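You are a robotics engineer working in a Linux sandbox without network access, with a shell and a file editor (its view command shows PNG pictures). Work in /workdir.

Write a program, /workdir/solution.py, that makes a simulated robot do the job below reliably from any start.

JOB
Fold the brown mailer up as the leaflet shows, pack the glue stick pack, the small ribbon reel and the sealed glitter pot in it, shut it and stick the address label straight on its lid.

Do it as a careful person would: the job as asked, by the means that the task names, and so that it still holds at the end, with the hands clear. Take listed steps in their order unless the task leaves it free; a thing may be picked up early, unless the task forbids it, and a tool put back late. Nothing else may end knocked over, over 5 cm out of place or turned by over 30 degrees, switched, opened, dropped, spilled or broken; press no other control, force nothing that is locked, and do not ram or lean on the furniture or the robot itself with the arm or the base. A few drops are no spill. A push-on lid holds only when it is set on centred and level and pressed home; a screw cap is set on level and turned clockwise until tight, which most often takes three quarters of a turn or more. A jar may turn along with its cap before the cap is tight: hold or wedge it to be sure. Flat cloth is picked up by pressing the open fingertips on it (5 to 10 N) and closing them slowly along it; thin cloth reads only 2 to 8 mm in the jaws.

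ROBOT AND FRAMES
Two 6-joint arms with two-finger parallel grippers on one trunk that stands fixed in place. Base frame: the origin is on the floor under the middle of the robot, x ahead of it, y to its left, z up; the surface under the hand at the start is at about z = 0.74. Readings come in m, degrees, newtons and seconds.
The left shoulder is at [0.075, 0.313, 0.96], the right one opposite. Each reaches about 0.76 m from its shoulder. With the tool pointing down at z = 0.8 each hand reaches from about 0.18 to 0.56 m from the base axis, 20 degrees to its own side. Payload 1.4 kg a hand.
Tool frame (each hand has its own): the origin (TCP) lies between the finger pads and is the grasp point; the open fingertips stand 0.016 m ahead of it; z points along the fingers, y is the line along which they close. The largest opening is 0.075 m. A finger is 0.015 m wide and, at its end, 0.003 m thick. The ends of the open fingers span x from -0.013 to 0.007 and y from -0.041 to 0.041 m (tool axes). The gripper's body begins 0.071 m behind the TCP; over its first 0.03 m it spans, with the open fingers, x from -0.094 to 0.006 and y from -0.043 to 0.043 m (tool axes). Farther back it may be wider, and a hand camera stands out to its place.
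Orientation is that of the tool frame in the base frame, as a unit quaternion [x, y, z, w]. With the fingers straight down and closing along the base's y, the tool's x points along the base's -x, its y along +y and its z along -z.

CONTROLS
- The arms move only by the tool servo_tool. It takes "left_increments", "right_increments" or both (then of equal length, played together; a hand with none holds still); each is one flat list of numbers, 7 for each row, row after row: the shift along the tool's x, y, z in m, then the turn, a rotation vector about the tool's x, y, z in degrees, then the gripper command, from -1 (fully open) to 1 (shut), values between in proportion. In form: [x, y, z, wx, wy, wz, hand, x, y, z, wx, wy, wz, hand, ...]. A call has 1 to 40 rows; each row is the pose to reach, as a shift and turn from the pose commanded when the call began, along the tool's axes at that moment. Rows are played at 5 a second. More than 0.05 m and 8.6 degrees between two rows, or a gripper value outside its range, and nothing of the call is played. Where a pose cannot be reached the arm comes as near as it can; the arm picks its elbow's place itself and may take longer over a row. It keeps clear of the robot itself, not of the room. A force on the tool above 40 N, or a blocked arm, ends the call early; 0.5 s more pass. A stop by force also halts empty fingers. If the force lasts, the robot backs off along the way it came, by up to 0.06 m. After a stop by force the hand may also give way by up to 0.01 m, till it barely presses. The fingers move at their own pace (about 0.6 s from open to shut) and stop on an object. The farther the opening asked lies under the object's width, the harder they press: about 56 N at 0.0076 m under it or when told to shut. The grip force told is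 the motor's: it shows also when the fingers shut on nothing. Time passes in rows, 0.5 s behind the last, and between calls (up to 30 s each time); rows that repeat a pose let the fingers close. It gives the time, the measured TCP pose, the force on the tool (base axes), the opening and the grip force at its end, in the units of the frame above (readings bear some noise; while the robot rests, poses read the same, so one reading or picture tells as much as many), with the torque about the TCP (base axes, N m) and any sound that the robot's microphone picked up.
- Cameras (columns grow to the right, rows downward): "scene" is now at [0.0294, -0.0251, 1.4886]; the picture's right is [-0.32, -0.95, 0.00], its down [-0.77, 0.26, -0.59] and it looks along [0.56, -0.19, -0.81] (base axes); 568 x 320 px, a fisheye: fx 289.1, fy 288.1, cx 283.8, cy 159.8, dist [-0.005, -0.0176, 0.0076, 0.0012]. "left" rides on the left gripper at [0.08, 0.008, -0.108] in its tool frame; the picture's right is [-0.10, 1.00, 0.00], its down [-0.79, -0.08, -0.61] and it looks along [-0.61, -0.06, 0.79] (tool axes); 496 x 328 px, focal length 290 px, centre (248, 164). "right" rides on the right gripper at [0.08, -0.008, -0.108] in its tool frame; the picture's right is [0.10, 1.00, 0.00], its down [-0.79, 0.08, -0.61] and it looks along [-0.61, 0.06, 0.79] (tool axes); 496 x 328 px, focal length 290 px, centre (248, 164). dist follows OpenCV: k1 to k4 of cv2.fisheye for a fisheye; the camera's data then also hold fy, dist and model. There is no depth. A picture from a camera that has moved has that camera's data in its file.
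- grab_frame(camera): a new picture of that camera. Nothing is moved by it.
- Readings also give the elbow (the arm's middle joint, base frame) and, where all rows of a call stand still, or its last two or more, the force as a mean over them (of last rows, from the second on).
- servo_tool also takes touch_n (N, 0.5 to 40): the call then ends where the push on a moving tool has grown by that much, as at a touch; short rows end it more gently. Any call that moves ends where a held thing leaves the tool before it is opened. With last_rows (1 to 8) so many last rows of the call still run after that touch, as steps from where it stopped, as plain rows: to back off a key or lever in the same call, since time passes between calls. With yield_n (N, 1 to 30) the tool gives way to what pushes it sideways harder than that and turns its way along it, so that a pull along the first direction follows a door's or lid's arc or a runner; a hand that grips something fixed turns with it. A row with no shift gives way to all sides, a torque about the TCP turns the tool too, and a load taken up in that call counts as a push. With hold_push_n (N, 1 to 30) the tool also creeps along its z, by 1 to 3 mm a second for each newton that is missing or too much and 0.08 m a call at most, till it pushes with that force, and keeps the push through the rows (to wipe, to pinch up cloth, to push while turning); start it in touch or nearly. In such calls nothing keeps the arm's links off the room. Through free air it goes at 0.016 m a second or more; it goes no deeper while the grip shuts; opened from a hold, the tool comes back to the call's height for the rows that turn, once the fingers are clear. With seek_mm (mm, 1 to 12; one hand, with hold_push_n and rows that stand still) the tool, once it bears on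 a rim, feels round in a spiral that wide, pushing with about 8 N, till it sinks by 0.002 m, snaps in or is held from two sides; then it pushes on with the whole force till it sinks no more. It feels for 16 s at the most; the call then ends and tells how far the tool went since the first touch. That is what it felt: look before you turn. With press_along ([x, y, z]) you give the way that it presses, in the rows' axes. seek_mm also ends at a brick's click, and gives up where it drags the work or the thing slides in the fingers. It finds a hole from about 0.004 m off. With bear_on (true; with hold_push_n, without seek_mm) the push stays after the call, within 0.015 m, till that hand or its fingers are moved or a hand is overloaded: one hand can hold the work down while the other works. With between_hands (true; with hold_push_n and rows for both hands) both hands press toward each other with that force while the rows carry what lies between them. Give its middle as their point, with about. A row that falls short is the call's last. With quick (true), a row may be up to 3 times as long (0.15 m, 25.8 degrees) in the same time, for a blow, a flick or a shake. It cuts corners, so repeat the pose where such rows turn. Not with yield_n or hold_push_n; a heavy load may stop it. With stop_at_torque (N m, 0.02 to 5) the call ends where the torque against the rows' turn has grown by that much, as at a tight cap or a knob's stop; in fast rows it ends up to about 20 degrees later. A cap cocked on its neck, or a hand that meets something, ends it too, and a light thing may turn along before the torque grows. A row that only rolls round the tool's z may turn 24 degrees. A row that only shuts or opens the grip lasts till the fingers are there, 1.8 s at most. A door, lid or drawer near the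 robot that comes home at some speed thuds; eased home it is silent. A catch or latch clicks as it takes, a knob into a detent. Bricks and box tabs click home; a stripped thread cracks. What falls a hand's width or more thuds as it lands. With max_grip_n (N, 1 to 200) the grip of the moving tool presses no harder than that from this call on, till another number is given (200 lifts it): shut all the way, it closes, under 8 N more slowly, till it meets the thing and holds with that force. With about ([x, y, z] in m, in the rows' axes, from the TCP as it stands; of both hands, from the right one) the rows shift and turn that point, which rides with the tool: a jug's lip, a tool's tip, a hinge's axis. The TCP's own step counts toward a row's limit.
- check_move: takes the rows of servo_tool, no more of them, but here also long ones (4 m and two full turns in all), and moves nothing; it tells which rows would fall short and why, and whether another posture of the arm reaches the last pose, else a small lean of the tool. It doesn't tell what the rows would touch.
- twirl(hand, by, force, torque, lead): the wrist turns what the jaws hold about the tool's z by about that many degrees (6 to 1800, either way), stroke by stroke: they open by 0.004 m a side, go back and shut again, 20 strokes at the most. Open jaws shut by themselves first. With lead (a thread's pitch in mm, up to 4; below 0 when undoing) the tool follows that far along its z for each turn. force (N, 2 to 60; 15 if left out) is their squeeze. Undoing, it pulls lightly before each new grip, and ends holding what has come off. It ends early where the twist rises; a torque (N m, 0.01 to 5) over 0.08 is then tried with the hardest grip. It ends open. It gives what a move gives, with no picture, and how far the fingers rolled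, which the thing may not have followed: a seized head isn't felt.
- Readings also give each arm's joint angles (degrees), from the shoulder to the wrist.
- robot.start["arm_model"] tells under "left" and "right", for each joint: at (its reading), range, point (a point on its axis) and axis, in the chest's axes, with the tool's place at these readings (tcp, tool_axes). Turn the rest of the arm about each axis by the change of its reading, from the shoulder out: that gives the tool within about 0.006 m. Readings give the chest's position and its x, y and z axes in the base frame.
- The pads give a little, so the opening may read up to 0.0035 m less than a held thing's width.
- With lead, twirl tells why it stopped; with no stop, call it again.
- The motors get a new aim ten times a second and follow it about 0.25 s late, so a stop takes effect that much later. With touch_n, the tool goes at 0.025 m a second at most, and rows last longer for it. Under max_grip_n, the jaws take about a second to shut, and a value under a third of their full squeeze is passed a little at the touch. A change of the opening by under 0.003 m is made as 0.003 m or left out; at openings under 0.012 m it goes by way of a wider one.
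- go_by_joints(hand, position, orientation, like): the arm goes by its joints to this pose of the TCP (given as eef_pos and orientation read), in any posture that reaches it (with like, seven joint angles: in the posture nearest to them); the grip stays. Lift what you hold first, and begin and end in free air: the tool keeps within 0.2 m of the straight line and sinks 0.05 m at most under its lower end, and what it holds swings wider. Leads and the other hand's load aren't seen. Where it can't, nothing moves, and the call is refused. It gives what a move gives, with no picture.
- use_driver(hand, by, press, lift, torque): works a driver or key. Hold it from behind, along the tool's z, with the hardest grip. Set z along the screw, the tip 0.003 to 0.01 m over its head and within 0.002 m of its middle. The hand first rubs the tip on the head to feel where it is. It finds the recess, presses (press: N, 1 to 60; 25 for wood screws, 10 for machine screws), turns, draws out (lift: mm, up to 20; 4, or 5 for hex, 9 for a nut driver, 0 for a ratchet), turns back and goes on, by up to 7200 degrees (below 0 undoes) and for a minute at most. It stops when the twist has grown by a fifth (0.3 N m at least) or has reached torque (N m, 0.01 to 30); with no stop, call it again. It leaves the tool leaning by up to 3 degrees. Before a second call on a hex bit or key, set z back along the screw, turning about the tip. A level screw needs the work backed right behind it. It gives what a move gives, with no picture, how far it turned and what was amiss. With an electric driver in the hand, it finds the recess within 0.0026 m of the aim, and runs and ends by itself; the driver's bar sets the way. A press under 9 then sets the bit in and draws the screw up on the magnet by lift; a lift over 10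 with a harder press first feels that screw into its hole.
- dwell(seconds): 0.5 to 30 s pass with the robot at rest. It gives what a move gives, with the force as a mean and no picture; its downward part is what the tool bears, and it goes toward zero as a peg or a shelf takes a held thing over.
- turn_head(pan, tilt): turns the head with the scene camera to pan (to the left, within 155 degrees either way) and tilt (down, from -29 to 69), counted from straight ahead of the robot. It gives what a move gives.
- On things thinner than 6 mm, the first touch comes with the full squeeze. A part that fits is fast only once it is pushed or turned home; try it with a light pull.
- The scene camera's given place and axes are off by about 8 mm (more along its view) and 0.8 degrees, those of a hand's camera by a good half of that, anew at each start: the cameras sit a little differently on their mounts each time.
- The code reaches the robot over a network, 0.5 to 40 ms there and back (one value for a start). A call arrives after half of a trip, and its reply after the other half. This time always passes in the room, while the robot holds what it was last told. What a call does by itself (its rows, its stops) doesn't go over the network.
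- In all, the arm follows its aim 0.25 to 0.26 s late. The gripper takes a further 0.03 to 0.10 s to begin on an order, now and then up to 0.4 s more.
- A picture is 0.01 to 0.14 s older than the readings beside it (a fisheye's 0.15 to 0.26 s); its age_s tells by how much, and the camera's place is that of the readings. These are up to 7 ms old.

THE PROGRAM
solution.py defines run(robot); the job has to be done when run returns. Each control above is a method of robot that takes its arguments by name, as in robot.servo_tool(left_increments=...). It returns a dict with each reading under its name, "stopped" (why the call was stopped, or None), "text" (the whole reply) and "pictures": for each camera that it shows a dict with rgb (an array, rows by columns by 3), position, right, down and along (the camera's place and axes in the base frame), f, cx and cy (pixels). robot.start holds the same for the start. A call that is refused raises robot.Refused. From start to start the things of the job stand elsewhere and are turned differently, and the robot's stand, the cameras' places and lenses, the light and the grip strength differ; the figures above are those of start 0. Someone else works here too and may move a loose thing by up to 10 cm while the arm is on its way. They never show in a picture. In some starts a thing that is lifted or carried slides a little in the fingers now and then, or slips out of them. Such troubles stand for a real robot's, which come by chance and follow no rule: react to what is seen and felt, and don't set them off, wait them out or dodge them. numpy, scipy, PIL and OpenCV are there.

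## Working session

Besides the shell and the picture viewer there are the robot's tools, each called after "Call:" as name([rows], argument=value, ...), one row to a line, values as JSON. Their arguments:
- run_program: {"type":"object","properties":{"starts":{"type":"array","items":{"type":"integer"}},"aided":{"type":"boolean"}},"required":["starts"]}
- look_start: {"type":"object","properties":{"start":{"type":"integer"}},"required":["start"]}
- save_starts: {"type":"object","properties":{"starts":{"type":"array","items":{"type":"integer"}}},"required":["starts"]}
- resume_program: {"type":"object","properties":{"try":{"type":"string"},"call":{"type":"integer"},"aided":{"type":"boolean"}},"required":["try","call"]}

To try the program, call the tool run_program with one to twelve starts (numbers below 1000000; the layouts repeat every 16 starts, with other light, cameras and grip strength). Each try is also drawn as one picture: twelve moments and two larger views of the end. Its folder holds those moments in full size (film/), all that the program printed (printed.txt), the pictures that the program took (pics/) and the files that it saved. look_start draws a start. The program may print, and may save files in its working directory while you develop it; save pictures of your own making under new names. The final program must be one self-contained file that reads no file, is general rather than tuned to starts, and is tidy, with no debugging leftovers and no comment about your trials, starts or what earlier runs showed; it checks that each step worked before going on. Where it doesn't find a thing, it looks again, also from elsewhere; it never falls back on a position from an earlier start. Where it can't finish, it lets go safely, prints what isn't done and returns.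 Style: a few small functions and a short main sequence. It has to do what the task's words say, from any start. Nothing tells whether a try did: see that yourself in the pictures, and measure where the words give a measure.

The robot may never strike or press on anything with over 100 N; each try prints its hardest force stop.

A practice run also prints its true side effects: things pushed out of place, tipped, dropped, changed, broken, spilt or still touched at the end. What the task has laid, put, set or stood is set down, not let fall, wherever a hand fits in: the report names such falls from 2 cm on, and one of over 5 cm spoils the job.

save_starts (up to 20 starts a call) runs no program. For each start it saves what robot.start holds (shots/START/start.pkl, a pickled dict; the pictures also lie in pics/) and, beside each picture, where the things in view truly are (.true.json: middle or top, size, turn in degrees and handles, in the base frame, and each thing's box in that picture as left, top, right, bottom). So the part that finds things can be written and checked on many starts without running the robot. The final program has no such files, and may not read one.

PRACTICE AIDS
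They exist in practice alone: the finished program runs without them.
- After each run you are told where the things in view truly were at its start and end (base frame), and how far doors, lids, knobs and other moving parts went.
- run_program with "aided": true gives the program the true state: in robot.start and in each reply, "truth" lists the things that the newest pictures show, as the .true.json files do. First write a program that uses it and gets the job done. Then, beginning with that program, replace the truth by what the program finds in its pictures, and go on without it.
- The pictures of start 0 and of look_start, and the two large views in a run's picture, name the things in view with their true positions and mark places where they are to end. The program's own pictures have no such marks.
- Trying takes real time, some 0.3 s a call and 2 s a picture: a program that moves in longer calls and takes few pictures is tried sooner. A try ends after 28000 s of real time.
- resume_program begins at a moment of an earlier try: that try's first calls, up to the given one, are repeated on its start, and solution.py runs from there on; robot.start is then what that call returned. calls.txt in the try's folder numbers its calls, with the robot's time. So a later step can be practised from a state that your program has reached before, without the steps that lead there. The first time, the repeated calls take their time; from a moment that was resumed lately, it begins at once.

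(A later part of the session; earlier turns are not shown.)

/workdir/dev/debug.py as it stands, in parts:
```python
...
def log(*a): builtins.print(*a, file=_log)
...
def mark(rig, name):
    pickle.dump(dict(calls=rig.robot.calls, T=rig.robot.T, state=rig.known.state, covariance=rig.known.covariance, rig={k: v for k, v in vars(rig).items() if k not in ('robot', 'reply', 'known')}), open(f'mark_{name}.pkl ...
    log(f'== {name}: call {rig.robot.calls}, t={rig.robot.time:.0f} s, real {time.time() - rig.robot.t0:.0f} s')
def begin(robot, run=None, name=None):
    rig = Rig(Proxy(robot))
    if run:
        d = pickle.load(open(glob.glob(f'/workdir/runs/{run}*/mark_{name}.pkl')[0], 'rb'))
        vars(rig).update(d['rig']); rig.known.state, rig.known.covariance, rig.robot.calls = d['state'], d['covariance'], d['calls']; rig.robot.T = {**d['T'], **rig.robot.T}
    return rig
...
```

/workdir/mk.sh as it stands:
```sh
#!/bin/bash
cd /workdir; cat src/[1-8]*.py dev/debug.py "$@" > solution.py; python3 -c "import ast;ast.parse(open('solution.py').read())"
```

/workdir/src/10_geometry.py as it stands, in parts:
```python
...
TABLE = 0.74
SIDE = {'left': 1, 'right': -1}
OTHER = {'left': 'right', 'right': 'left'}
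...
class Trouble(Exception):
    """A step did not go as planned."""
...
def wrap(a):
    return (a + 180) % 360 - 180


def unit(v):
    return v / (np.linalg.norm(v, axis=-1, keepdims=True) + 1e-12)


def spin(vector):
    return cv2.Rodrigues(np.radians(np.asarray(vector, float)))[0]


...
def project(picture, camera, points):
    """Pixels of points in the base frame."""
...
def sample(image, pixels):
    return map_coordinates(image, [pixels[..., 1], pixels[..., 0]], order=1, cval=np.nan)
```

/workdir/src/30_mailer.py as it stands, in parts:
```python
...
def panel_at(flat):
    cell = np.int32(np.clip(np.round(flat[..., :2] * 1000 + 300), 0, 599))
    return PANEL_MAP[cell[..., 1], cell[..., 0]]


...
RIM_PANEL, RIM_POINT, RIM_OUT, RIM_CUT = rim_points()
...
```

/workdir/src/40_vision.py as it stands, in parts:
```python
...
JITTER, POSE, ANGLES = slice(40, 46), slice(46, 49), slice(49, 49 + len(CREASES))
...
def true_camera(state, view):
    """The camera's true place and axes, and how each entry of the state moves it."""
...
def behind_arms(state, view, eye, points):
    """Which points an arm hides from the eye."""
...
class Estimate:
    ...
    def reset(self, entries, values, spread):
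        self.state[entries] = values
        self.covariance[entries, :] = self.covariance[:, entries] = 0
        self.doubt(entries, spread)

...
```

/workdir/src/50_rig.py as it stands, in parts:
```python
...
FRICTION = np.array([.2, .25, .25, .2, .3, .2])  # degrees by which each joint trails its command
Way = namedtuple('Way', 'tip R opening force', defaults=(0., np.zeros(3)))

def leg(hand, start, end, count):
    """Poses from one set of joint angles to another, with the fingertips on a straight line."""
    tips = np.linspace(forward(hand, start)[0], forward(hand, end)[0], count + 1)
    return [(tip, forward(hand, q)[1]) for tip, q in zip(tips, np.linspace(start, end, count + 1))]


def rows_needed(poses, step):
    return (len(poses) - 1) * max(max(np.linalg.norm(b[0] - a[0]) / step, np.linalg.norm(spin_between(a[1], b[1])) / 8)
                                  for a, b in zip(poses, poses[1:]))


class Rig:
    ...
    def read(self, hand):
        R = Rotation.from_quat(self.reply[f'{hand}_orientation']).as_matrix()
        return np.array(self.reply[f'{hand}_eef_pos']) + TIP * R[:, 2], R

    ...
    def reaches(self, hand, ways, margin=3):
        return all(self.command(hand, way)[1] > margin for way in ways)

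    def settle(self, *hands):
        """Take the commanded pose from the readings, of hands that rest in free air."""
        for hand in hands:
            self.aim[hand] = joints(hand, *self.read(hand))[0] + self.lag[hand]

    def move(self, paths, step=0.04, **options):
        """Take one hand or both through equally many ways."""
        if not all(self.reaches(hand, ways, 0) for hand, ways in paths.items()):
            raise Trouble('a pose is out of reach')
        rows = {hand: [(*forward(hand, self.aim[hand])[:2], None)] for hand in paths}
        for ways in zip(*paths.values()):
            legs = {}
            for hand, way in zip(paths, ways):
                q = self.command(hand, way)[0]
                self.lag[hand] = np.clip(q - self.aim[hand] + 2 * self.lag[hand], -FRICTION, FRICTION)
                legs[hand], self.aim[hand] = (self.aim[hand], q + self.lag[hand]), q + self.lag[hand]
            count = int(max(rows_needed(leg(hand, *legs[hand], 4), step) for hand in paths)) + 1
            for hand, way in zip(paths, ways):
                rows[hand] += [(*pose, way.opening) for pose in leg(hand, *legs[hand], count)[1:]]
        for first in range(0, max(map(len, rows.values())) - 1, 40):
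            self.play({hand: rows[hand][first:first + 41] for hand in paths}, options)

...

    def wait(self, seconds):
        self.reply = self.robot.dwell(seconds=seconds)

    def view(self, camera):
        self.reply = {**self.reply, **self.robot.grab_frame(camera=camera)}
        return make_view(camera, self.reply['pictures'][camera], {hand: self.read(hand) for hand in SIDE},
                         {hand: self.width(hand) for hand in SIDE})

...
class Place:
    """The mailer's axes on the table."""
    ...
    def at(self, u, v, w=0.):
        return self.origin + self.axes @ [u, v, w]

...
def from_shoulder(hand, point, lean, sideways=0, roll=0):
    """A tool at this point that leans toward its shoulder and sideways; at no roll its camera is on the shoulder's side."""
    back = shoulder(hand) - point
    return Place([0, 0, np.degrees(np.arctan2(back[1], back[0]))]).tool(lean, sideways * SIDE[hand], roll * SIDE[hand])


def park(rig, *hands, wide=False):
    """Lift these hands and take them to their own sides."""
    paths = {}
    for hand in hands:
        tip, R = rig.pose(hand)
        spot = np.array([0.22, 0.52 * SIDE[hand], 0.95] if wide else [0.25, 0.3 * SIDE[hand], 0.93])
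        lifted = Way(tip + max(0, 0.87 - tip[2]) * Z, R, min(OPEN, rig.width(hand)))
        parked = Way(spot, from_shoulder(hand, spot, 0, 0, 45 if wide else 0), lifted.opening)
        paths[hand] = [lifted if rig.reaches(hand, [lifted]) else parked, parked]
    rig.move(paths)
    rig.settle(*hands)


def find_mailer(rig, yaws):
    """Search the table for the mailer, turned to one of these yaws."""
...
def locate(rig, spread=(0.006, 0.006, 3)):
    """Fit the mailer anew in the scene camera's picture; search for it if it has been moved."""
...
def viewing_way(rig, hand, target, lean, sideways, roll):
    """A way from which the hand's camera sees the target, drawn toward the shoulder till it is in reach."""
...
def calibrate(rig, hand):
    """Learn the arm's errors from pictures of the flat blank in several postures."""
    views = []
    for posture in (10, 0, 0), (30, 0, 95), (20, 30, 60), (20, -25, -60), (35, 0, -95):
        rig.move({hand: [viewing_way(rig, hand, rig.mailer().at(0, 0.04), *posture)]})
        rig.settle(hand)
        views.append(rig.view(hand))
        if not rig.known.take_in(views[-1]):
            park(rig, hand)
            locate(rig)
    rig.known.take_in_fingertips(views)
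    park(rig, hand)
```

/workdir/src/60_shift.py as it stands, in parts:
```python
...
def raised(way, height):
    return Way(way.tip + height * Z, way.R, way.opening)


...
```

```bash
cd /workdir && sed -n 1,30p dev/e14.py; head -12 runs/019*/log.txt | cut -c1-200
cat > dev/r2.py <<'E'
def drag2(rig, turn, lean, roll, opening, press, pull, side=0):
    pose = rig.known.pose; goal = pose + [0, 0, turn]; pivot = np.array([0, 0.03])
    across = spin(-(pose[2] + turn / 2) * Z)[:2, 1] * 0.08
    paths = {}
    for hand, s in SIDE.items():
        c = Place(pose).at(*pivot)
        tips = np.array([c + Place(p).axes @ [*(s * across), 0.003] for p in np.linspace(pose, goal, 7)])
        pulls = pull * unit(np.gradient(tips, axis=0))
        slide = [Way(tip, from_shoulder(hand, tip, lean, side, roll), opening, press * (p - Z)) for tip, p in zip(tips, pulls)]
        first, last = Way(tips[0], slide[0].R, opening), Way(tips[-1], slide[-1].R, opening)
        paths[hand] = [raised(first, 0.06), raised(first, 0.015), first._replace(force=-press * Z), *slide, last._replace(force=-press * Z), raised(last, 0.03)]
    log('TRY', turn, lean, roll, opening, press, pull)
    rig.move({hand: ways[:2] for hand, ways in paths.items()}); rig.settle(*SIDE)
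    rig.move({hand: ways[2:3] for hand, ways in paths.items()}, step=0.015)
    rig.move({hand: ways[3:-2] for hand, ways in paths.items()}, step=0.015)
    rig.move({hand: ways[-2:] for hand, ways in paths.items()})
    t = rig.robot.T['brown mailer']; rig.known.state[POSE] = t['centre'][0] + 0.006, t['centre'][1] - 0.001, t['yaw']
def test(robot):
    rig = begin(robot, '025', 'calibrated')
    for a in [(-30, 30, 90, 0, 8, .3), (30, 30, 0, 0, 8, .3), (-30, 10, 0, 0, 8, .3), (30, 10, 0, 0.03, 8, .3), (-30, 25, 0, 0.03, 8, .3), (30, 25, 0, 0.03, 3, .3), (-30, 25, 0, 0.0, 15, .35), (30, 10, 90, 0.0, 8, .35)]:
        try: drag2(rig, *a)
        except Trouble as t: log(t)
E
./mk.sh dev/r2.py
```

```text
def look(h,target,dist,az):
    s=SIDE[h]; C=np.array([0.08,0.008*s,-0.108]); al=unit([-0.61,-0.06*s,0.79])
    x=np.array([cosd(az),sind(az),0]); R=frame(-Z*cosd(37.6)+x*sind(37.6),x)
    return target-dist*(R@al)-R@C,R
def lift(b,h,hinge,inward,L,tilt,N,name,angles=(8,16,24,32,40,50),g=0.2):
    """edge friction lift about hinge point"""
    axis=np.cross(Z,inward); best=None
    for sx in (1,-1):
        R=turn(axis,-tilt)@frame(-Z,sx*axis); m=joints(h,hinge-L*inward,R)[1]
        if best is None or m>best[0]: best=(m,R)
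    Rr=best[1]; f=-Rr[:,1] if Rr[:,1]@inward>0 else Rr[:,1]; half=0.0375*(1-g)/2
    at=lambda q: tip(q,Rr)-half*f
    E=lambda d,w: hinge-(L+d)*inward+w*Z
    b.move(h,at(E(0.012,0.08)),Rr,g,quiet=True)
    b.move(h,at(E(0.012,0.01)),Rr,quiet=True)
    b.move(h,at(E(0.012,-0.006)),quiet=True,step=0.005)
    z=(b.pose(h)[0]+0.016*Rr[:,2]+half*f)[2]-0.74; print('z',z,best[0])
    b.move(h,at(E(0.012,z)),quiet=True)
    b.move(h,at(E(-0.005,z-0.001)),tag='slide',step=0.003)
    b.move(h,*loaded(h,at(E(0,z)),Rr,N*inward-1*Z),tag='push',step=0.01)
    for a in angles:
        e=lambda a: cosd(a)*inward-sind(a)*Z
        b.move(h,*loaded(h,at(hinge+z*Z-L*e(a)),Rr,N*e(a-min(a*2,18))),tag=f'a{a}',step=0.01)
        if a>20 and b.T['brown mailer '+name]['now']<2: break
    b.move(h,at(E(0.01,0.08)),Rr,tag='off')
def press(b,h,q,R,N=28):
    b.move(h,tip(q+0.08*Z,R),R,1,quiet=True)
    b.move(h,tip(q+0.01*Z,R),quiet=True)
    b.move(h,*loaded(h,tip(q+0.003*Z,R),R,-N*Z),tag='press',step=0.01)
def unpress(b,h,q,R):
[press] r: (2 70 -7) e(-83 37 82) F(6 -3 26) | (428 20 742) -122.0 t0 
z -0.0022802772749070943
[slide] l: (-33 -91 -1) e(1 -6 1) F(1 -1 -0) | (428 20 742) -122.0 t0 
[push] l: (-34 -87 0) e(7 -62 -25) F(-1 -4 1) | (428 20 742) -122.0 t0 
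[a5] l: (-35 -87 12) e(6 -63 -28) F(-1 -5 -1) | (428 20 745) -122.0 t4 back=4
[a10] l: (-34 -87 25) e(5 -62 -28) F(0 -6 -1) | (429 20 749) -122.0 t8 back=8 front=3 Louter=1 Router=1
[a20] l: (-34 -81 51) e(6 -60 -26) F(0 -6 -1) | (430 19 757) -122.0 t17 back=17 front=6 Louter=2 Router=2
[a30] l: (-34 -74 75) e(6 -54 -20) F(0 -10 1) | (433 17 765) -122.0 t27 back=27 front=6 Louter=3 Router=3
[a40] l: (-34 -63 100) e(7 -44 -10) F(-0 -10 2) | (438 14 773) -122.0 t38 back=38 front=6 Louter=3 Router=4
[a50] l: (-35 -52 117) e(6 -38 -3) F(-0 -8 5) | (443 11 779) -122.0 t47 back=47 front=6 Louter=3 Router=4
[ease] l: (-34 -65 88) e(0 0 -2) F(-0 -2 -0) | (430 19 755) -122.0 t15 back=15 front=1 Louter=3 Router=3
[off] l: (-34 -78 98) e(1 2 -2) F(0 2 -0) | (430 19 755) -122.0 t15 back=15 front=1 Louter=3 Router=3
```

Call:
resume_program(try="025_start9", call=27, aided=true)

```text
start 9: the program ran to its end; ended at 99 s after 31 calls; force stops 0; side effects: none; picture: runs/026_start9/film.png
truly, at the start (base frame, m): brown mailer middle [0.428, 0.02, 0.741], turned -122.0 degrees; glue stick pack middle [0.567, 0.437, 0.757], turned -169.0 degrees; brown mailer inside top [0.431, 0.018, 0.743], turned -122.0 degrees; small ribbon reel middle [0.495, 0.286, 0.764], turned 36.0 degrees; sealed glitter pot middle [0.448, 0.405, 0.765], turned 146.0 degrees; address label middle [0.488, -0.289, 0.815], turned -122.0 degrees; label feeder middle [0.527, -0.314, 0.777], turned -122.0 degrees; brown mailer right inner wall middle [0.336, -0.128, 0.741], turned to -0.0 degrees (shut 90.0, open 0.0); brown mailer right wall top middle [0.351, -0.103, 0.741], turned to -0.0 degrees (shut 90.0, open 0.0); order parts board middle [0.49, 0.346, 0.746], turned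 -90.0 degrees; brown mailer right back ear middle [0.436, -0.112, 0.741], turned to 0.0 degrees (shut 90.0, open 0.0); brown mailer right outer wall middle [0.367, -0.078, 0.741], turned to -0.0 degrees (shut 90.0, open 0.0); brown mailer right lid wing middle [0.509, -0.144, 0.741], turned to 0.0 degrees (shut 90.0, open 0.0); brown mailer right front ear middle [0.306, -0.031, 0.741], turned to -0.0 degrees (shut 90.0, open 0.0)
truly, at the end (base frame, m): brown mailer middle [0.431, 0.018, 0.742], turned -103.0 degrees; glue stick pack middle [0.567, 0.437, 0.757], turned -169.0 degrees; brown mailer inside top [0.435, 0.017, 0.743], turned -103.0 degrees; small ribbon reel middle [0.495, 0.286, 0.764], turned 36.0 degrees; sealed glitter pot middle [0.448, 0.405, 0.765], turned 146.0 degrees; address label middle [0.488, -0.289, 0.815], turned -122.0 degrees; brown mailer right back ear middle [0.482, -0.104, 0.742], turned to 0.3 degrees (shut 90.0, open 0.0); brown mailer left outer wall middle [0.456, 0.13, 0.742], turned to 0.1 degrees (shut 90.0, open 0.0); brown mailer right outer wall middle [0.406, -0.094, 0.742], turned to -0.0 degrees (shut 90.0, open 0.0); brown mailer back wall middle [0.507, 0.001, 0.742], turned to 0.0 degrees (shut 90.0, open 0.0); brown mailer left front ear middle [0.38, 0.139, 0.742], turned to 0.1 degrees (shut 90.0, open 0.0); brown mailer right wall top middle [0.399, -0.124, 0.742], turned to 0.2 degrees (shut 90.0, open 0.0); brown mailer right lid wing middle [0.561, -0.11, 0.742], turned to 0.2 degrees (shut 90.0, open 0.0); brown mailer left inner wall middle [0.469, 0.187, 0.742], turned to -0.0 degrees (shut 90.0, open 0.0); brown mailer front wall middle [0.355, 0.035, 0.742], turned to 0.4 degrees (shut 90.0, open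 0.0); brown mailer right inner wall middle [0.393, -0.152, 0.742], turned to 0.1 degrees (shut 90.0, open 0.0)
truly, parts that move: brown mailer right inner wall turns from 90 (shut) to 0 (open) degrees: -0 at the start, -0 to 0.1 on the way, 0.1 at the end; brown mailer right wall top turns from 90 (shut) to 0 (open) degrees: -0 at the start, -0 to 0.2 on the way, 0.2 at the end; brown mailer right back ear turns from 90 (shut) to 0 (open) degrees: 0 at the start, 0 to 0.4 on the way, 0.3 at the end; brown mailer right outer wall turns from 90 (shut) to 0 (open) degrees: -0 at the start, -0 to 0.4 on the way, -0 at the end; brown mailer right lid wing turns from 90 (shut) to 0 (open) degrees: 0 at the start, 0 to 0.2 on the way, 0.2 at the end; brown mailer right front ear turns from 90 (shut) to 0 (open) degrees: -0 at the start, -0 to -0 on the way, -0 at the end; brown mailer back wall turns from 90 (shut) to 0 (open) degrees: -0 at the start, -0 to 0.1 on the way, 0 at the end; brown mailer front wall turns from 90 (shut) to 0 (open) degrees: 0 at the start, 0 to 0.5 on the way, 0.4 at the end
```

```bash
cd /workdir && cat $(ls -d runs/* | tail -1)/log.txt
```

```text
TRY -30 30 90 0 8 0.3
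28 drag2: l(-52 -27 21) e(3 1 3) F(-0 1 0) w0 r(56 91 18) e(1 2 0) F(3 -1 2) w0 | (428 20 741) -122 t0 
29 drag2: l(-55 -44 -0) e(-0 -15 -3) F(0 -4 13) w0 r(67 81 0) e(12 -7 -3) F(7 -2 16) w0 | (428 20 741) -122 t0 
30 drag2: l(-69 -12 0) e(7 -19 -3) F(1 -8 13) w0 r(81 64 0) e(5 11 -3) F(0 4 7) w0 | (439 16 741) -132 t0 
31 drag2: l(-77 8 30) e(-1 1 -3) F(0 1 -0) w0 r(74 55 35) e(-3 2 2) F(1 -0 -1) w0 | (439 16 742) -133 t0 
TRY 30 30 0 0 8 0.3
32 drag2: l(-72 -8 17) e(-2 -0 -1) F(0 1 1) w0 r(69 68 19) e(-2 1 1) F(1 -0 0) w0 | (439 16 742) -133 t0 
33 drag2: l(-68 -18 3) e(3 -11 -0) F(-0 -2 11) w0 r(82 64 4) e(11 -4 1) F(4 -1 16) w0 | (439 16 741) -133 t0 
34 drag2: l(-55 -35 3) e(-12 3 0) F(-4 3 6) w0 r(69 76 4) e(27 -22 1) F(7 -4 16) w0 | (436 19 741) -126 t0 
35 drag2: l(-49 -39 33) e(-7 -1 -0) F(0 -1 -3) w0 r(45 93 30) e(3 -4 -3) F(0 -1 -1) w0 | (436 19 742) -125 t0 
TRY -30 10 0 0 8 0.3
36 drag2: l(-55 -30 21) e(-3 1 3) F(0 -1 1) w0 r(49 87 17) e(-2 -4 -1) F(1 0 1) w0 | (436 19 742) -125 t0 
37 drag2: l(-50 -39 1) e(1 -7 -2) F(-1 -0 12) w0 r(56 88 3) e(5 -3 -0) F(1 -2 8) w0 | (436 19 741) -125 t0 
38 drag2: l(-60 -31 1) e(16 -34 -2) F(1 -3 9) w0 r(64 70 4) e(-11 13 1) F(-5 6 6) w0 | (438 20 741) -128 t0 
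39 drag2: l(-67 -1 31) e(8 -4 -2) F(-1 5 -1) w0 r(78 64 31) e(3 6 -2) F(1 -0 -0) w0 | (439 19 742) -128 t0 
TRY 30 10 0 0.03 8 0.3
40 drag2: l(-68 0 16) e(5 1 -2) F(-1 5 -1) w30 r(76 67 18) e(2 5 -0) F(-1 -1 1) w30 | (439 19 742) -128 t0 
41 drag2: l(-71 -7 2) e(2 -6 -1) F(2 1 9) w30 r(82 61 3) e(9 -1 -0) F(2 1 9) w30 | (438 19 741) -128 t0 
42 drag2: l(-54 -23 2) e(-6 11 -1) F(-3 4 6) w30 r(75 71 3) e(27 -23 -0) F(7 -4 11) w30 | (433 19 741) -122 t0 
43 drag2: l(-53 -38 30) e(-5 -4 -3) F(0 4 -1) w30 r(49 89 26) e(1 -5 -7) F(2 -2 -1) w30 | (433 19 742) -121 t0 
TRY -30 25 0 0.03 8 0.3
44 drag2: l(-62 -31 16) e(-6 -3 -2) F(-0 1 2) w30 r(54 84 20) e(-2 -4 2) F(-2 1 0) w30 | (433 19 742) -121 t0 
45 drag2: l(-57 -41 3) e(-2 -13 -0) F(-2 -4 13) w30 r(65 81 4) e(10 -6 1) F(2 -1 12) w30 | (433 19 741) -121 t0 
46 drag2: l(-68 -26 2) e(8 -34 -1) F(2 -7 15) w30 r(73 61 4) e(-4 8 1) F(-1 3 6) w30 | (434 20 741) -128 t0 
47 drag2: l(-71 2 30) e(6 -6 -3) F(1 -2 -1) w30 r(82 55 29) e(5 3 -4) F(-1 1 -1) w30 | (436 19 742) -129 t0 
TRY 30 25 0 0.03 3 0.3
48 drag2: l(-69 -3 20) e(4 -0 2) F(0 -0 0) w30 r(75 67 17) e(2 5 -1) F(1 0 2) w30 | (436 19 742) -129 t0 
49 drag2: l(-71 -10 3) e(2 -7 0) F(2 -1 6) w30 r(79 60 4) e(6 -2 1) F(2 -0 8) w30 | (436 19 741) -129 t0 
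50 drag2: l(-52 -28 4) e(-5 7 1) F(-2 2 2) w30 r(57 83 4) e(10 -11 1) F(3 -1 4) w30 | (437 20 741) -117 t0 
51 drag2: l(-50 -34 32) e(-3 1 -1) F(0 3 -1) w30 r(46 89 35) e(-1 -6 2) F(-3 1 0) w30 | (437 20 742) -117 t0 
TRY -30 25 0 0.0 15 0.35
52 drag2: l(-63 -21 17) e(-3 3 -1) F(-0 -0 1) w0 r(57 80 19) e(-2 -4 1) F(3 -2 1) w0 | (437 20 742) -117 t0 
53 drag2: l(-61 -37 2) e(-1 -14 -1) F(-2 1 19) w0 r(69 74 3) e(9 -10 0) F(2 -2 20) w0 | (437 20 741) -117 t0 
   >> stopped in row 10 (right hand): the arm was blocked (hand on something outside); the commanded pose is now the measured one
   !! a move ended early: stopped in row 10 (right hand): the arm was blocked (hand on something outside); the commanded pose is now the measured one {'left': [70, 71, 71, 70, 69, 68, 67], 'right': [54, 56, 57, 58, 59, 61, 62]}
54 drag2: l(-61 -38 4) e(17 -52 1) F(-1 1 1) w0 r(63 75 7) e(-16 28 4) F(-1 0 -0) w0 | (436 20 742) -116 t0 
a move ended early: stopped in row 10 (right hand): the arm was blocked (hand on something outside); the commanded pose is now the measured one
TRY 30 10 90 0.0 8 0.35
55 drag2: l(-82 15 14) e(-4 2 -4) F(1 -5 0) w0 r(90 37 12) e(11 -10 -6) F(1 -1 0) w0 | (436 20 742) -117 t0 
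56 drag2: l(-81 5 0) e(-3 -8 -3) F(0 -3 7) w0 r(94 34 2) e(16 -12 -1) F(-0 1 11) w0 | (436 20 741) -117 t0 
57 drag2: l(-67 -24 0) e(-8 -1 -3) F(-3 2 7) w0 r(83 60 2) e(24 -24 -1) F(5 -5 10) w0 | (431 18 741) -103 t0 
58 drag2: l(-62 -19 37) e(-3 4 4) F(-1 -1 -1) w0 r(62 74 30) e(3 -9 -3) F(1 -0 -2) w0 | (431 18 742) -103 t0 
```

```bash
cd /workdir && python3 - <<'E'
s=open('dev/r2.py').read()
s=s.replace("raised(first, 0.015), first._replace","raised(first, 0.015), first, first._replace").replace("ways[2:3]","ways[2:4]").replace("ways[3:-2]","ways[4:-3]").replace("ways[-2:]","ways[-3:]").replace("last._replace(force=-press * Z), raised","last._replace(force=-press * Z), last, raised")
a=s.index('for a in [');b=s.index(':\n',a)
s=s[:a]+"for a in [(-30, 30, 90, 0, 4, .6), (30, 30, 90, 0, 2, .6), (-30, 30, 90, 0, 1, .6), (30, 30, 0, 0, 3, .6), (-30, 30, 0, 0, 3, .6), (30, 15, 90, 0, 3, .6), (-30, 15, 90, 0.0, 6, .7), (30, 30, 90, 0.0, 6, .7)]"+s[b:]
open('dev/r2.py','w').write(s)
E
./mk.sh dev/r2.py
```

```text
(no output)
```

Call:
resume_program(try="025_start9", call=27, aided=true)

```text
start 9: the program ran to its end; ended at 95 s after 30 calls; force stops 1, the hardest at 40 N; side effects: none; picture: runs/027_start9/film.png
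truly, at the start (base frame, m): brown mailer middle [0.428, 0.02, 0.741], turned -122.0 degrees; glue stick pack middle [0.567, 0.437, 0.757], turned -169.0 degrees; brown mailer inside top [0.431, 0.018, 0.743], turned -122.0 degrees; small ribbon reel middle [0.495, 0.286, 0.764], turned 36.0 degrees; sealed glitter pot middle [0.448, 0.405, 0.765], turned 146.0 degrees; address label middle [0.488, -0.289, 0.815], turned -122.0 degrees; label feeder middle [0.527, -0.314, 0.777], turned -122.0 degrees; brown mailer right inner wall middle [0.336, -0.128, 0.741], turned to -0.0 degrees (shut 90.0, open 0.0); brown mailer right wall top middle [0.351, -0.103, 0.741], turned to -0.0 degrees (shut 90.0, open 0.0); order parts board middle [0.49, 0.346, 0.746], turned -90.0 degrees; brown mailer right back ear middle [0.436, -0.112, 0.741], turned to 0.0 degrees (shut 90.0, open 0.0); brown mailer right outer wall middle [0.367, -0.078, 0.741], turned to -0.0 degrees (shut 90.0, open 0.0); brown mailer right lid wing middle [0.509, -0.144, 0.741], turned to 0.0 degrees (shut 90.0, open 0.0); brown mailer right front ear middle [0.306, -0.031, 0.741], turned to -0.0 degrees (shut 90.0, open 0.0)
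truly, at the end (base frame, m): brown mailer middle [0.398, 0.02, 0.742], turned -132.0 degrees; brown mailer inside top [0.401, 0.018, 0.743], turned -132.0 degrees; small ribbon reel middle [0.495, 0.286, 0.764], turned 36.0 degrees; sealed glitter pot middle [0.448, 0.405, 0.765], turned 146.0 degrees; brown mailer back wall middle [0.456, -0.031, 0.742], turned to -0.0 degrees (shut 90.0, open 0.0); brown mailer right back ear middle [0.384, -0.111, 0.742], turned to 0.4 degrees (shut 90.0, open 0.0); brown mailer front wall middle [0.34, 0.072, 0.742], turned to 0.3 degrees (shut 90.0, open 0.0); brown mailer right lid wing middle [0.45, -0.155, 0.742], turned to 0.4 degrees (shut 90.0, open 0.0); brown mailer lid middle [0.513, -0.082, 0.742], turned to 0.0 degrees (shut 90.0, open 0.0); brown mailer left outer wall middle [0.474, 0.106, 0.742], turned to 0.1 degrees (shut 90.0, open 0.0); brown mailer left wall top middle [0.494, 0.129, 0.742], turned to -0.0 degrees (shut 90.0, open 0.0); brown mailer right outer wall middle [0.322, -0.066, 0.742], turned to 0.2 degrees (shut 90.0, open 0.0); brown mailer right wall top middle [0.302, -0.088, 0.742], turned to -0.0 degrees (shut 90.0, open 0.0); brown mailer left back ear middle [0.526, 0.05, 0.742], turned to 0.5 degrees (shut 90.0, open 0.0); brown mailer left inner wall middle [0.513, 0.15, 0.742], turned to -0.0 degrees (shut 90.0, open 0.0); brown mailer tuck flap middle [0.568, -0.13, 0.742], turned to -0.0 degrees (shut 90.0, open 0.0)
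truly, parts that move: brown mailer right inner wall turns from 90 (shut) to 0 (open) degrees: -0 at the start, -0 to -0 on the way, -0 at the end; brown mailer right wall top turns from 90 (shut) to 0 (open) degrees: -0 at the start, -0 to -0 on the way, -0 at the end; brown mailer right back ear turns from 90 (shut) to 0 (open) degrees: 0 at the start, 0 to 0.4 on the way, 0.4 at the end; brown mailer right outer wall turns from 90 (shut) to 0 (open) degrees: -0 at the start, -0 to 0.2 on the way, 0.2 at the end; brown mailer right lid wing turns from 90 (shut) to 0 (open) degrees: 0 at the start, 0 to 0.4 on the way, 0.4 at the end; brown mailer right front ear turns from 90 (shut) to 0 (open) degrees: -0 at the start, -0 to -0 on the way, -0 at the end; brown mailer left front ear turns from 90 (shut) to 0 (open) degrees: -0 at the start, -0 to 0.1 on the way, 0.1 at the end; brown mailer front wall turns from 90 (shut) to 0 (open) degrees: 0 at the start, 0 to 0.3 on the way, 0.3 at the end
```

```bash
cd /workdir && cat $(ls -d runs/* | tail -1)/log.txt
```

```text
TRY -30 30 90 0 4 0.6
28 drag2: l(-51 -28 21) e(3 0 3) F(-0 0 1) w0 r(55 90 19) e(0 2 1) F(1 -0 1) w0 | (428 20 741) -122 t0 
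29 drag2: l(-57 -31 1) e(-3 -2 -2) F(1 2 3) w0 r(57 87 1) e(2 -2 -2) F(0 -0 6) w0 | (428 20 741) -122 t0 
30 drag2: l(-83 6 1) e(-6 -1 -2) F(1 -3 2) w0 r(77 52 2) e(0 -1 -1) F(-2 2 3) w0 | (427 25 741) -132 t0 
31 drag2: l(-79 6 29) e(-3 -1 -4) F(-0 -1 -2) w0 r(73 53 34) e(-4 0 1) F(-1 1 -0) w0 | (427 25 741) -132 t0 
TRY 30 30 90 0 2 0.6
32 drag2: l(-75 -7 18) e(-3 -1 0) F(0 0 2) w0 r(69 61 16) e(-2 -5 -2) F(1 -0 2) w0 | (427 25 741) -132 t0 
33 drag2: l(-70 -8 1) e(2 -2 -2) F(1 -2 4) w0 r(76 70 2) e(4 3 -1) F(-1 -1 -0) w0 | (427 25 741) -132 t0 
34 drag2: l(-44 -33 2) e(-0 4 -1) F(-1 0 2) w0 r(45 105 3) e(1 8 -0) F(0 -1 -1) w0 | (411 20 742) -129 t0 
35 drag2: l(-45 -35 32) e(-1 2 -1) F(-0 -1 -1) w0 r(41 103 36) e(-2 6 3) F(0 -1 -2) w0 | (411 21 742) -129 t0 
TRY -30 30 90 0 1 0.6
36 drag2: l(-44 -35 19) e(3 -0 1) F(0 -0 0) w0 r(46 98 21) e(-1 3 3) F(1 0 2) w0 | (411 21 742) -129 t0 
37 drag2: l(-48 -36 1) e(-1 -1 -2) F(1 -4 4) w0 r(49 96 2) e(2 1 -1) F(-0 0 2) w0 | (411 20 741) -129 t0 
38 drag2: l(-78 -1 2) e(-5 1 -1) F(1 -2 1) w0 r(75 64 2) e(1 2 -1) F(-0 1 -0) w0 | (412 22 741) -135 t0 
39 drag2: l(-76 -0 33) e(-3 2 -0) F(-0 2 -2) w0 r(73 65 31) e(0 2 -2) F(0 1 -2) w0 | (413 22 741) -135 t0 
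TRY 30 30 0 0 3 0.6
40 drag2: l(-72 -10 17) e(-3 0 -1) F(1 -4 2) w0 r(70 72 17) e(1 2 -1) F(1 -1 2) w0 | (413 22 741) -135 t0 
   >> stopped in row 3 (left hand): the force on the tool passed its limit at 40 N (the readings are from after the stop); the commanded pose is now the measured one
   !! a move ended early: stopped in row 3 (left hand): the force on the tool passed its limit at 40 N (the readings are from after the stop); the commanded pose is now the measured one {'left': [68, 68], 'right': [60, 59]}
41 drag2: l(-70 -9 5) e(-1 1 2) F(-0 0 1) w0 r(70 71 6) e(1 1 3) F(1 1 -1) w0 | (413 22 742) -135 t0 
a move ended early: stopped in row 3 (left hand): the force on the tool passed its limit at 40 N (the readings are from after the stop); the commanded pose is now the measured one
TRY -30 30 0 0 3 0.6
42 drag2: l(-38 -38 15) e(2 1 -3) F(0 0 1) w0 r(43 96 15) e(3 -4 -3) F(-0 -0 0) w0 | (413 22 742) -135 t0 
43 drag2: l(-41 -41 4) e(-1 -1 1) F(1 -0 7) w0 r(40 102 5) e(0 3 2) F(1 -1 6) w0 | (413 22 741) -135 t0 
44 drag2: l(-73 -12 5) e(-4 -2 2) F(-1 2 -1) w0 r(67 73 5) e(-2 3 2) F(-1 0 3) w0 | (410 24 742) -142 t0 
45 drag2: l(-71 -12 32) e(-1 -2 -1) F(-1 2 0) w0 r(66 74 35) e(-3 4 2) F(-1 0 -1) w0 | (410 24 742) -142 t0 
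TRY 30 15 90 0 3 0.6
46 drag2: l(-66 -19 20) e(-2 -1 2) F(-0 0 1) w0 r(63 82 20) e(-1 4 2) F(0 -0 1) w0 | (410 24 742) -142 t0 
47 drag2: l(-63 -23 1) e(1 -5 -2) F(-1 -1 5) w0 r(67 80 1) e(3 2 -2) F(2 -1 5) w0 | (410 24 741) -142 t0 
48 drag2: l(-32 -46 2) e(-0 -2 -1) F(-3 3 2) w0 r(31 103 2) e(-1 -1 -1) F(1 -1 2) w0 | (406 21 742) -133 t0 
49 drag2: l(-33 -44 33) e(-2 -0 0) F(0 -0 -1) w0 r(29 102 32) e(-2 -2 -1) F(-0 0 -1) w0 | (405 21 742) -133 t0 
TRY -30 15 90 0.0 6 0.7
50 drag2: l(-44 -41 17) e(-1 -3 -1) F(0 0 0) w0 r(41 96 17) e(-2 -2 -1) F(-2 -0 2) w0 | (405 21 742) -133 t0 
51 drag2: l(-41 -41 0) e(1 -3 -3) F(0 -3 7) w0 r(48 97 1) e(6 -1 -2) F(-2 0 6) w0 | (405 21 741) -133 t0 
52 drag2: l(-78 1 2) e(-8 9 -1) F(1 -0 1) w0 r(79 62 1) e(8 -6 -2) F(1 2 8) w0 | (404 25 741) -147 t0 
53 drag2: l(-68 -5 31) e(2 3 -2) F(3 -4 -0) w0 r(70 67 38) e(-1 -1 5) F(1 -0 -0) w0 | (402 24 742) -147 t0 
TRY 30 30 90 0.0 6 0.7
54 drag2: l(-58 -20 18) e(2 4 -0) F(-0 0 0) w0 r(61 84 21) e(1 0 3) F(-1 -0 1) w0 | (402 24 742) -147 t0 
55 drag2: l(-61 -27 1) e(-2 -4 -2) F(-1 2 5) w0 r(62 84 0) e(3 0 -3) F(1 1 7) w0 | (402 24 741) -147 t0 
56 drag2: l(-25 -51 0) e(-0 -5 -3) F(-4 2 6) w0 r(23 111 1) e(-2 5 -2) F(4 -1 4) w0 | (398 21 741) -132 t0 
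57 drag2: l(-28 -47 35) e(-3 -1 2) F(-0 -0 -1) w0 r(24 107 31) e(-1 1 -2) F(-1 1 -2) w0 | (398 20 742) -132 t0 
```

```bash
cd /workdir
python3 - <<'E'
s=open('src/50_rig.py').read()
s=s.replace("Way = namedtuple('Way', 'tip R opening force', defaults=(0., np.zeros(3)))",
'''Way = namedtuple('Way', 'tip R opening force step', defaults=(0., np.zeros(3), 0.04))


def raised(way, height):
    return Way(way.tip + height * Z, way.R, way.opening)


def touching(point, R, toward=-Z, force=0 * Z, step=0.015):
    """The way that puts the shut fingers' foremost corner, toward a direction, on this point."""
    x, y, _ = np.tanh(R.T @ toward / 0.1)
    return Way(point - R @ [0.0075 * x - 0.0025, 0.003 * y, 0], R, 0., force, step)''')
s=s.replace("def move(self, paths, step=0.04, **options):","def move(self, paths, **options):")
s=s.replace("count = int(max(rows_needed(leg(hand, *legs[hand], 4), step) for hand in paths)) + 1","count = int(max(rows_needed(leg(hand, *legs[hand], 4), way.step) for hand, way in zip(paths, ways))) + 1")
s=s.replace('''    def wait(self, seconds):''','''    def arrive(self, paths):
        """A move that ends in free air."""
        self.move(paths)
        self.settle(*paths)

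    def wait(self, seconds):''')
s=s.replace("    rig.move(paths)\n    rig.settle(*hands)","    rig.arrive(paths)")
s=s.replace("        rig.move({hand: [viewing_way(rig, hand, rig.mailer().at(0, 0.04), *posture)]})\n        rig.settle(hand)\n","        rig.arrive({hand: [viewing_way(rig, hand, rig.mailer().at(0, 0.04), *posture)]})\n")
s=s.replace('''def park(rig''','''def come_down(rig, ways, height=0.09):
    """Bring hands to just above these ways."""
    rig.arrive({hand: [raised(way, height), raised(way, 0.012)] for hand, way in ways.items()})


def press(rig, hand, way, newtons):
    rig.move({hand: [way._replace(step=0.004), way._replace(force=-newtons * Z, step=0.012)]})


def let_go(rig, ways, height=0.09):
    rig.arrive({hand: [way._replace(force=0 * Z, step=0.02), raised(way, height)] for hand, way in ways.items()})


def park(rig''')
open('src/50_rig.py','w').write(s)
E
cat > src/60_shift.py <<'E'


# ---------------------------------------------------------------- sliding the blank about

class Room:
    """Where the table is free, from a picture of it with the flat blank."""
    CELL, CORNER = 0.004, np.array([0.1, -0.6])

    def __init__(self, state, view):
        cells = np.stack(np.meshgrid(np.arange(190), np.arange(300), indexing='ij'), -1) * self.CELL + self.CORNER
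        table, camera, mailer = np.dstack([cells, np.full(cells.shape[:2], TABLE)]), true_camera(state, view)[0], Place(state[POSE])
        pixels = project(view.picture, camera, table)
        light = np.log(np.nan_to_num(sample(view.light, pixels)) + 10)
        tint = np.nan_to_num(sample(view.brown / (view.light + 10), pixels))
        hidden = cv2.dilate(np.uint8(panel_at((table - mailer.origin) @ mailer.axes) >= 0), np.ones((7, 7))) > 0
        hidden |= behind_arms(state, view, camera[0], table.reshape(-1, 3)).reshape(hidden.shape)
        middle = ~hidden & (np.linalg.norm(cells - [0.45, -0.05], axis=2) < 0.25)
        plain = (np.abs(tint - np.median(tint[middle])) < 0.1) & (np.abs(light - np.median(light[middle])) < 0.5)
        plain &= np.hypot(*np.gradient(cv2.GaussianBlur(light, (0, 0), 0.7))) < 0.05
        near_edge = (plain & ~hidden)[:75, 75:225].sum(1) < 0.3 * (~hidden)[:75, 75:225].sum(1)
        first = np.flatnonzero(np.r_[True, near_edge]).max()
        taken = ~plain & ~hidden
        taken[:first + 4] = False
        taken = cv2.morphologyEx(np.uint8(taken), cv2.MORPH_OPEN, np.ones((2, 2)))
        self.edge = self.CORNER[0] + first * self.CELL
        self.distance = cv2.distanceTransform(1 - taken, cv2.DIST_L2, 5) * self.CELL

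    def clearance(self, points):
        cell = np.int32(np.clip((points[..., :2] - self.CORNER) / self.CELL + 0.5, 0, np.array(self.distance.shape) - 1))
        return self.distance[cell[..., 0], cell[..., 1]]

    def place_for(self, outline, yaw, wish):
        """The pose nearest to the one wished at which these points (u, v) are clear of other things."""
        places = wish + np.stack(np.meshgrid(np.arange(-0.02, 0.05, 0.01), np.arange(-0.2, 0.2, 0.01)), -1).reshape(-1, 2)
        clear = self.clearance(places[:, None] + outline @ spin(yaw * Z)[:2, :2].T)
        return np.r_[places[np.argmin(np.linalg.norm((places - wish) * [2, 1], axis=1) + 20 * np.maximum(0, 0.02 - clear).mean(1) + 5 * np.maximum(0, 0.02 - clear).max(1))], yaw]


OUTER = np.flatnonzero(np.all([panel_at(RIM_POINT + 0.02 * RIM_OUT @ spin(a * Z)) < 0 for a in (-50, 0, 50)], axis=0))
PIVOTS = np.array([(u, v, 0.003) for u in np.arange(-0.18, 0.19, 0.02) for v in np.arange(-0.08, 0.24, 0.02)
                   if all(panel_at(np.array([u + a, v + b])) >= 0 for a in (-0.015, 0.015) for b in (-0.015, 0.015))])


def pivoted(pose, pivot, turn):
    return np.r_[(Place(pose).at(*pivot) - spin((pose[2] + turn) * Z) @ pivot)[:2], pose[2] + turn]


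def miss(pose, goal):
    return np.linalg.norm(Place(pose).at(0, 0.04) - Place(goal).at(0, 0.04)) + 0.001 * abs(wrap(pose[2] - goal[2]))


def pushing_ways(rig, room, hand, poses, pivot):
    """A fingertip's ways along the table that push the blank's rim through these poses; None if there are none."""
    way_round = np.sign(poses[-1][2] - poses[0][2])
    arms = RIM_POINT[OUTER] - pivot
    lever = -way_round * np.cross(arms, RIM_OUT[OUTER])[:, 2]
    square = lever / np.linalg.norm(arms, axis=1)
    for k in OUTER[[k for k in np.argsort(-square - lever) if square[k] > 0.75 and lever[k] > 0.09]]:
        spots = [(poses[0], 0.012)] + [(pose, 0.002) for pose in poses]
        tips = np.array([Place(pose).at(*(RIM_POINT[k] + gap * RIM_OUT[k])[:2]) for pose, gap in spots])
        apart = SIDE[hand] * (tips - Place(poses[0]).at(*pivot))[:, 1]
        if tips[:, 0].min() > max(room.edge + 0.025, 0.26) and apart.min() > 0.03 and room.clearance(tips).min() > 0.025:
            ways = [touching(tip, from_shoulder(hand, tip, 25, 0, 90), force=0.8 * way - 2 * Z)
                    for tip, way in zip(tips, unit(np.gradient(tips, axis=0)))]
            if rig.reaches(hand, [*ways, raised(ways[0], 0.09)]):
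                return ways


def plan_stroke(rig, room, goal):
    """The turn about a pressed spot that brings the blank nearest to the goal: holder, its way, the pusher's ways, the end."""
    pose, strokes = rig.known.pose, []
    for turn in [turn for turn in range(-70, 71, 5) if abs(turn) >= 10]:
        for pivot in PIVOTS:
            poses = [pivoted(pose, pivot, part * turn) for part in (0.5, 1)]
            clear = min(room.clearance(RIM_POINT[OUTER] @ Place(p).axes.T + Place(p).origin).min() for p in poses)
            strokes.append((miss(poses[1], goal) + 4 * max(0, 0.012 - clear), turn, pivot))
    for _, turn, pivot in sorted(strokes, key=lambda stroke: stroke[0])[:600]:
        holder, spot = 'left' if turn > 0 else 'right', Place(pose).at(*pivot)
        hold = touching(spot, from_shoulder(holder, spot, 30, 0, 90))
        if spot[0] > max(room.edge + 0.03, 0.28) and rig.reaches(holder, [hold, raised(hold, 0.09)]):
            poses = [pivoted(pose, pivot, part) for part in np.linspace(0, turn, abs(turn) // 10 + 2)]
            ways = pushing_ways(rig, room, OTHER[holder], poses, pivot)
            if ways:
                return holder, hold, ways, poses[-1]
    raise Trouble('there is no way to turn the blank')


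def turn_flat_blank(rig, room, goal):
    """Pin the blank with one fingertip and push its rim round with another, till it lies near the goal."""
    for _ in range(6):
        if miss(rig.known.pose, goal) < 0.03 and abs(wrap(rig.known.pose[2] - goal[2])) < 15:
            return
        holder, hold, ways, end = plan_stroke(rig, room, goal)
        come_down(rig, {holder: hold, OTHER[holder]: ways[0]})
        press(rig, holder, hold, 7)
        rig.move({OTHER[holder]: [ways[0]._replace(force=0 * Z, step=0.004), *ways]})
        let_go(rig, {holder: hold, OTHER[holder]: ways[-1]})
        park(rig, *SIDE)
        rig.known.reset(POSE, end, (0.006, 0.006, 3))
        locate(rig)
    raise Trouble('the blank does not turn')
E
cat > dev/r3.py <<'E'
def test(robot):
    rig = begin(robot)
    park(rig, *SIDE, wide=True)
    rig.known.state[POSE] = 0.42, -0.05, 0
    find_mailer(rig, range(0, 360, 5))
    for hand in SIDE: calibrate(rig, hand)
    mark(rig, 'calibrated')
E
./mk.sh dev/r3.py
```

```text
(no output)
```

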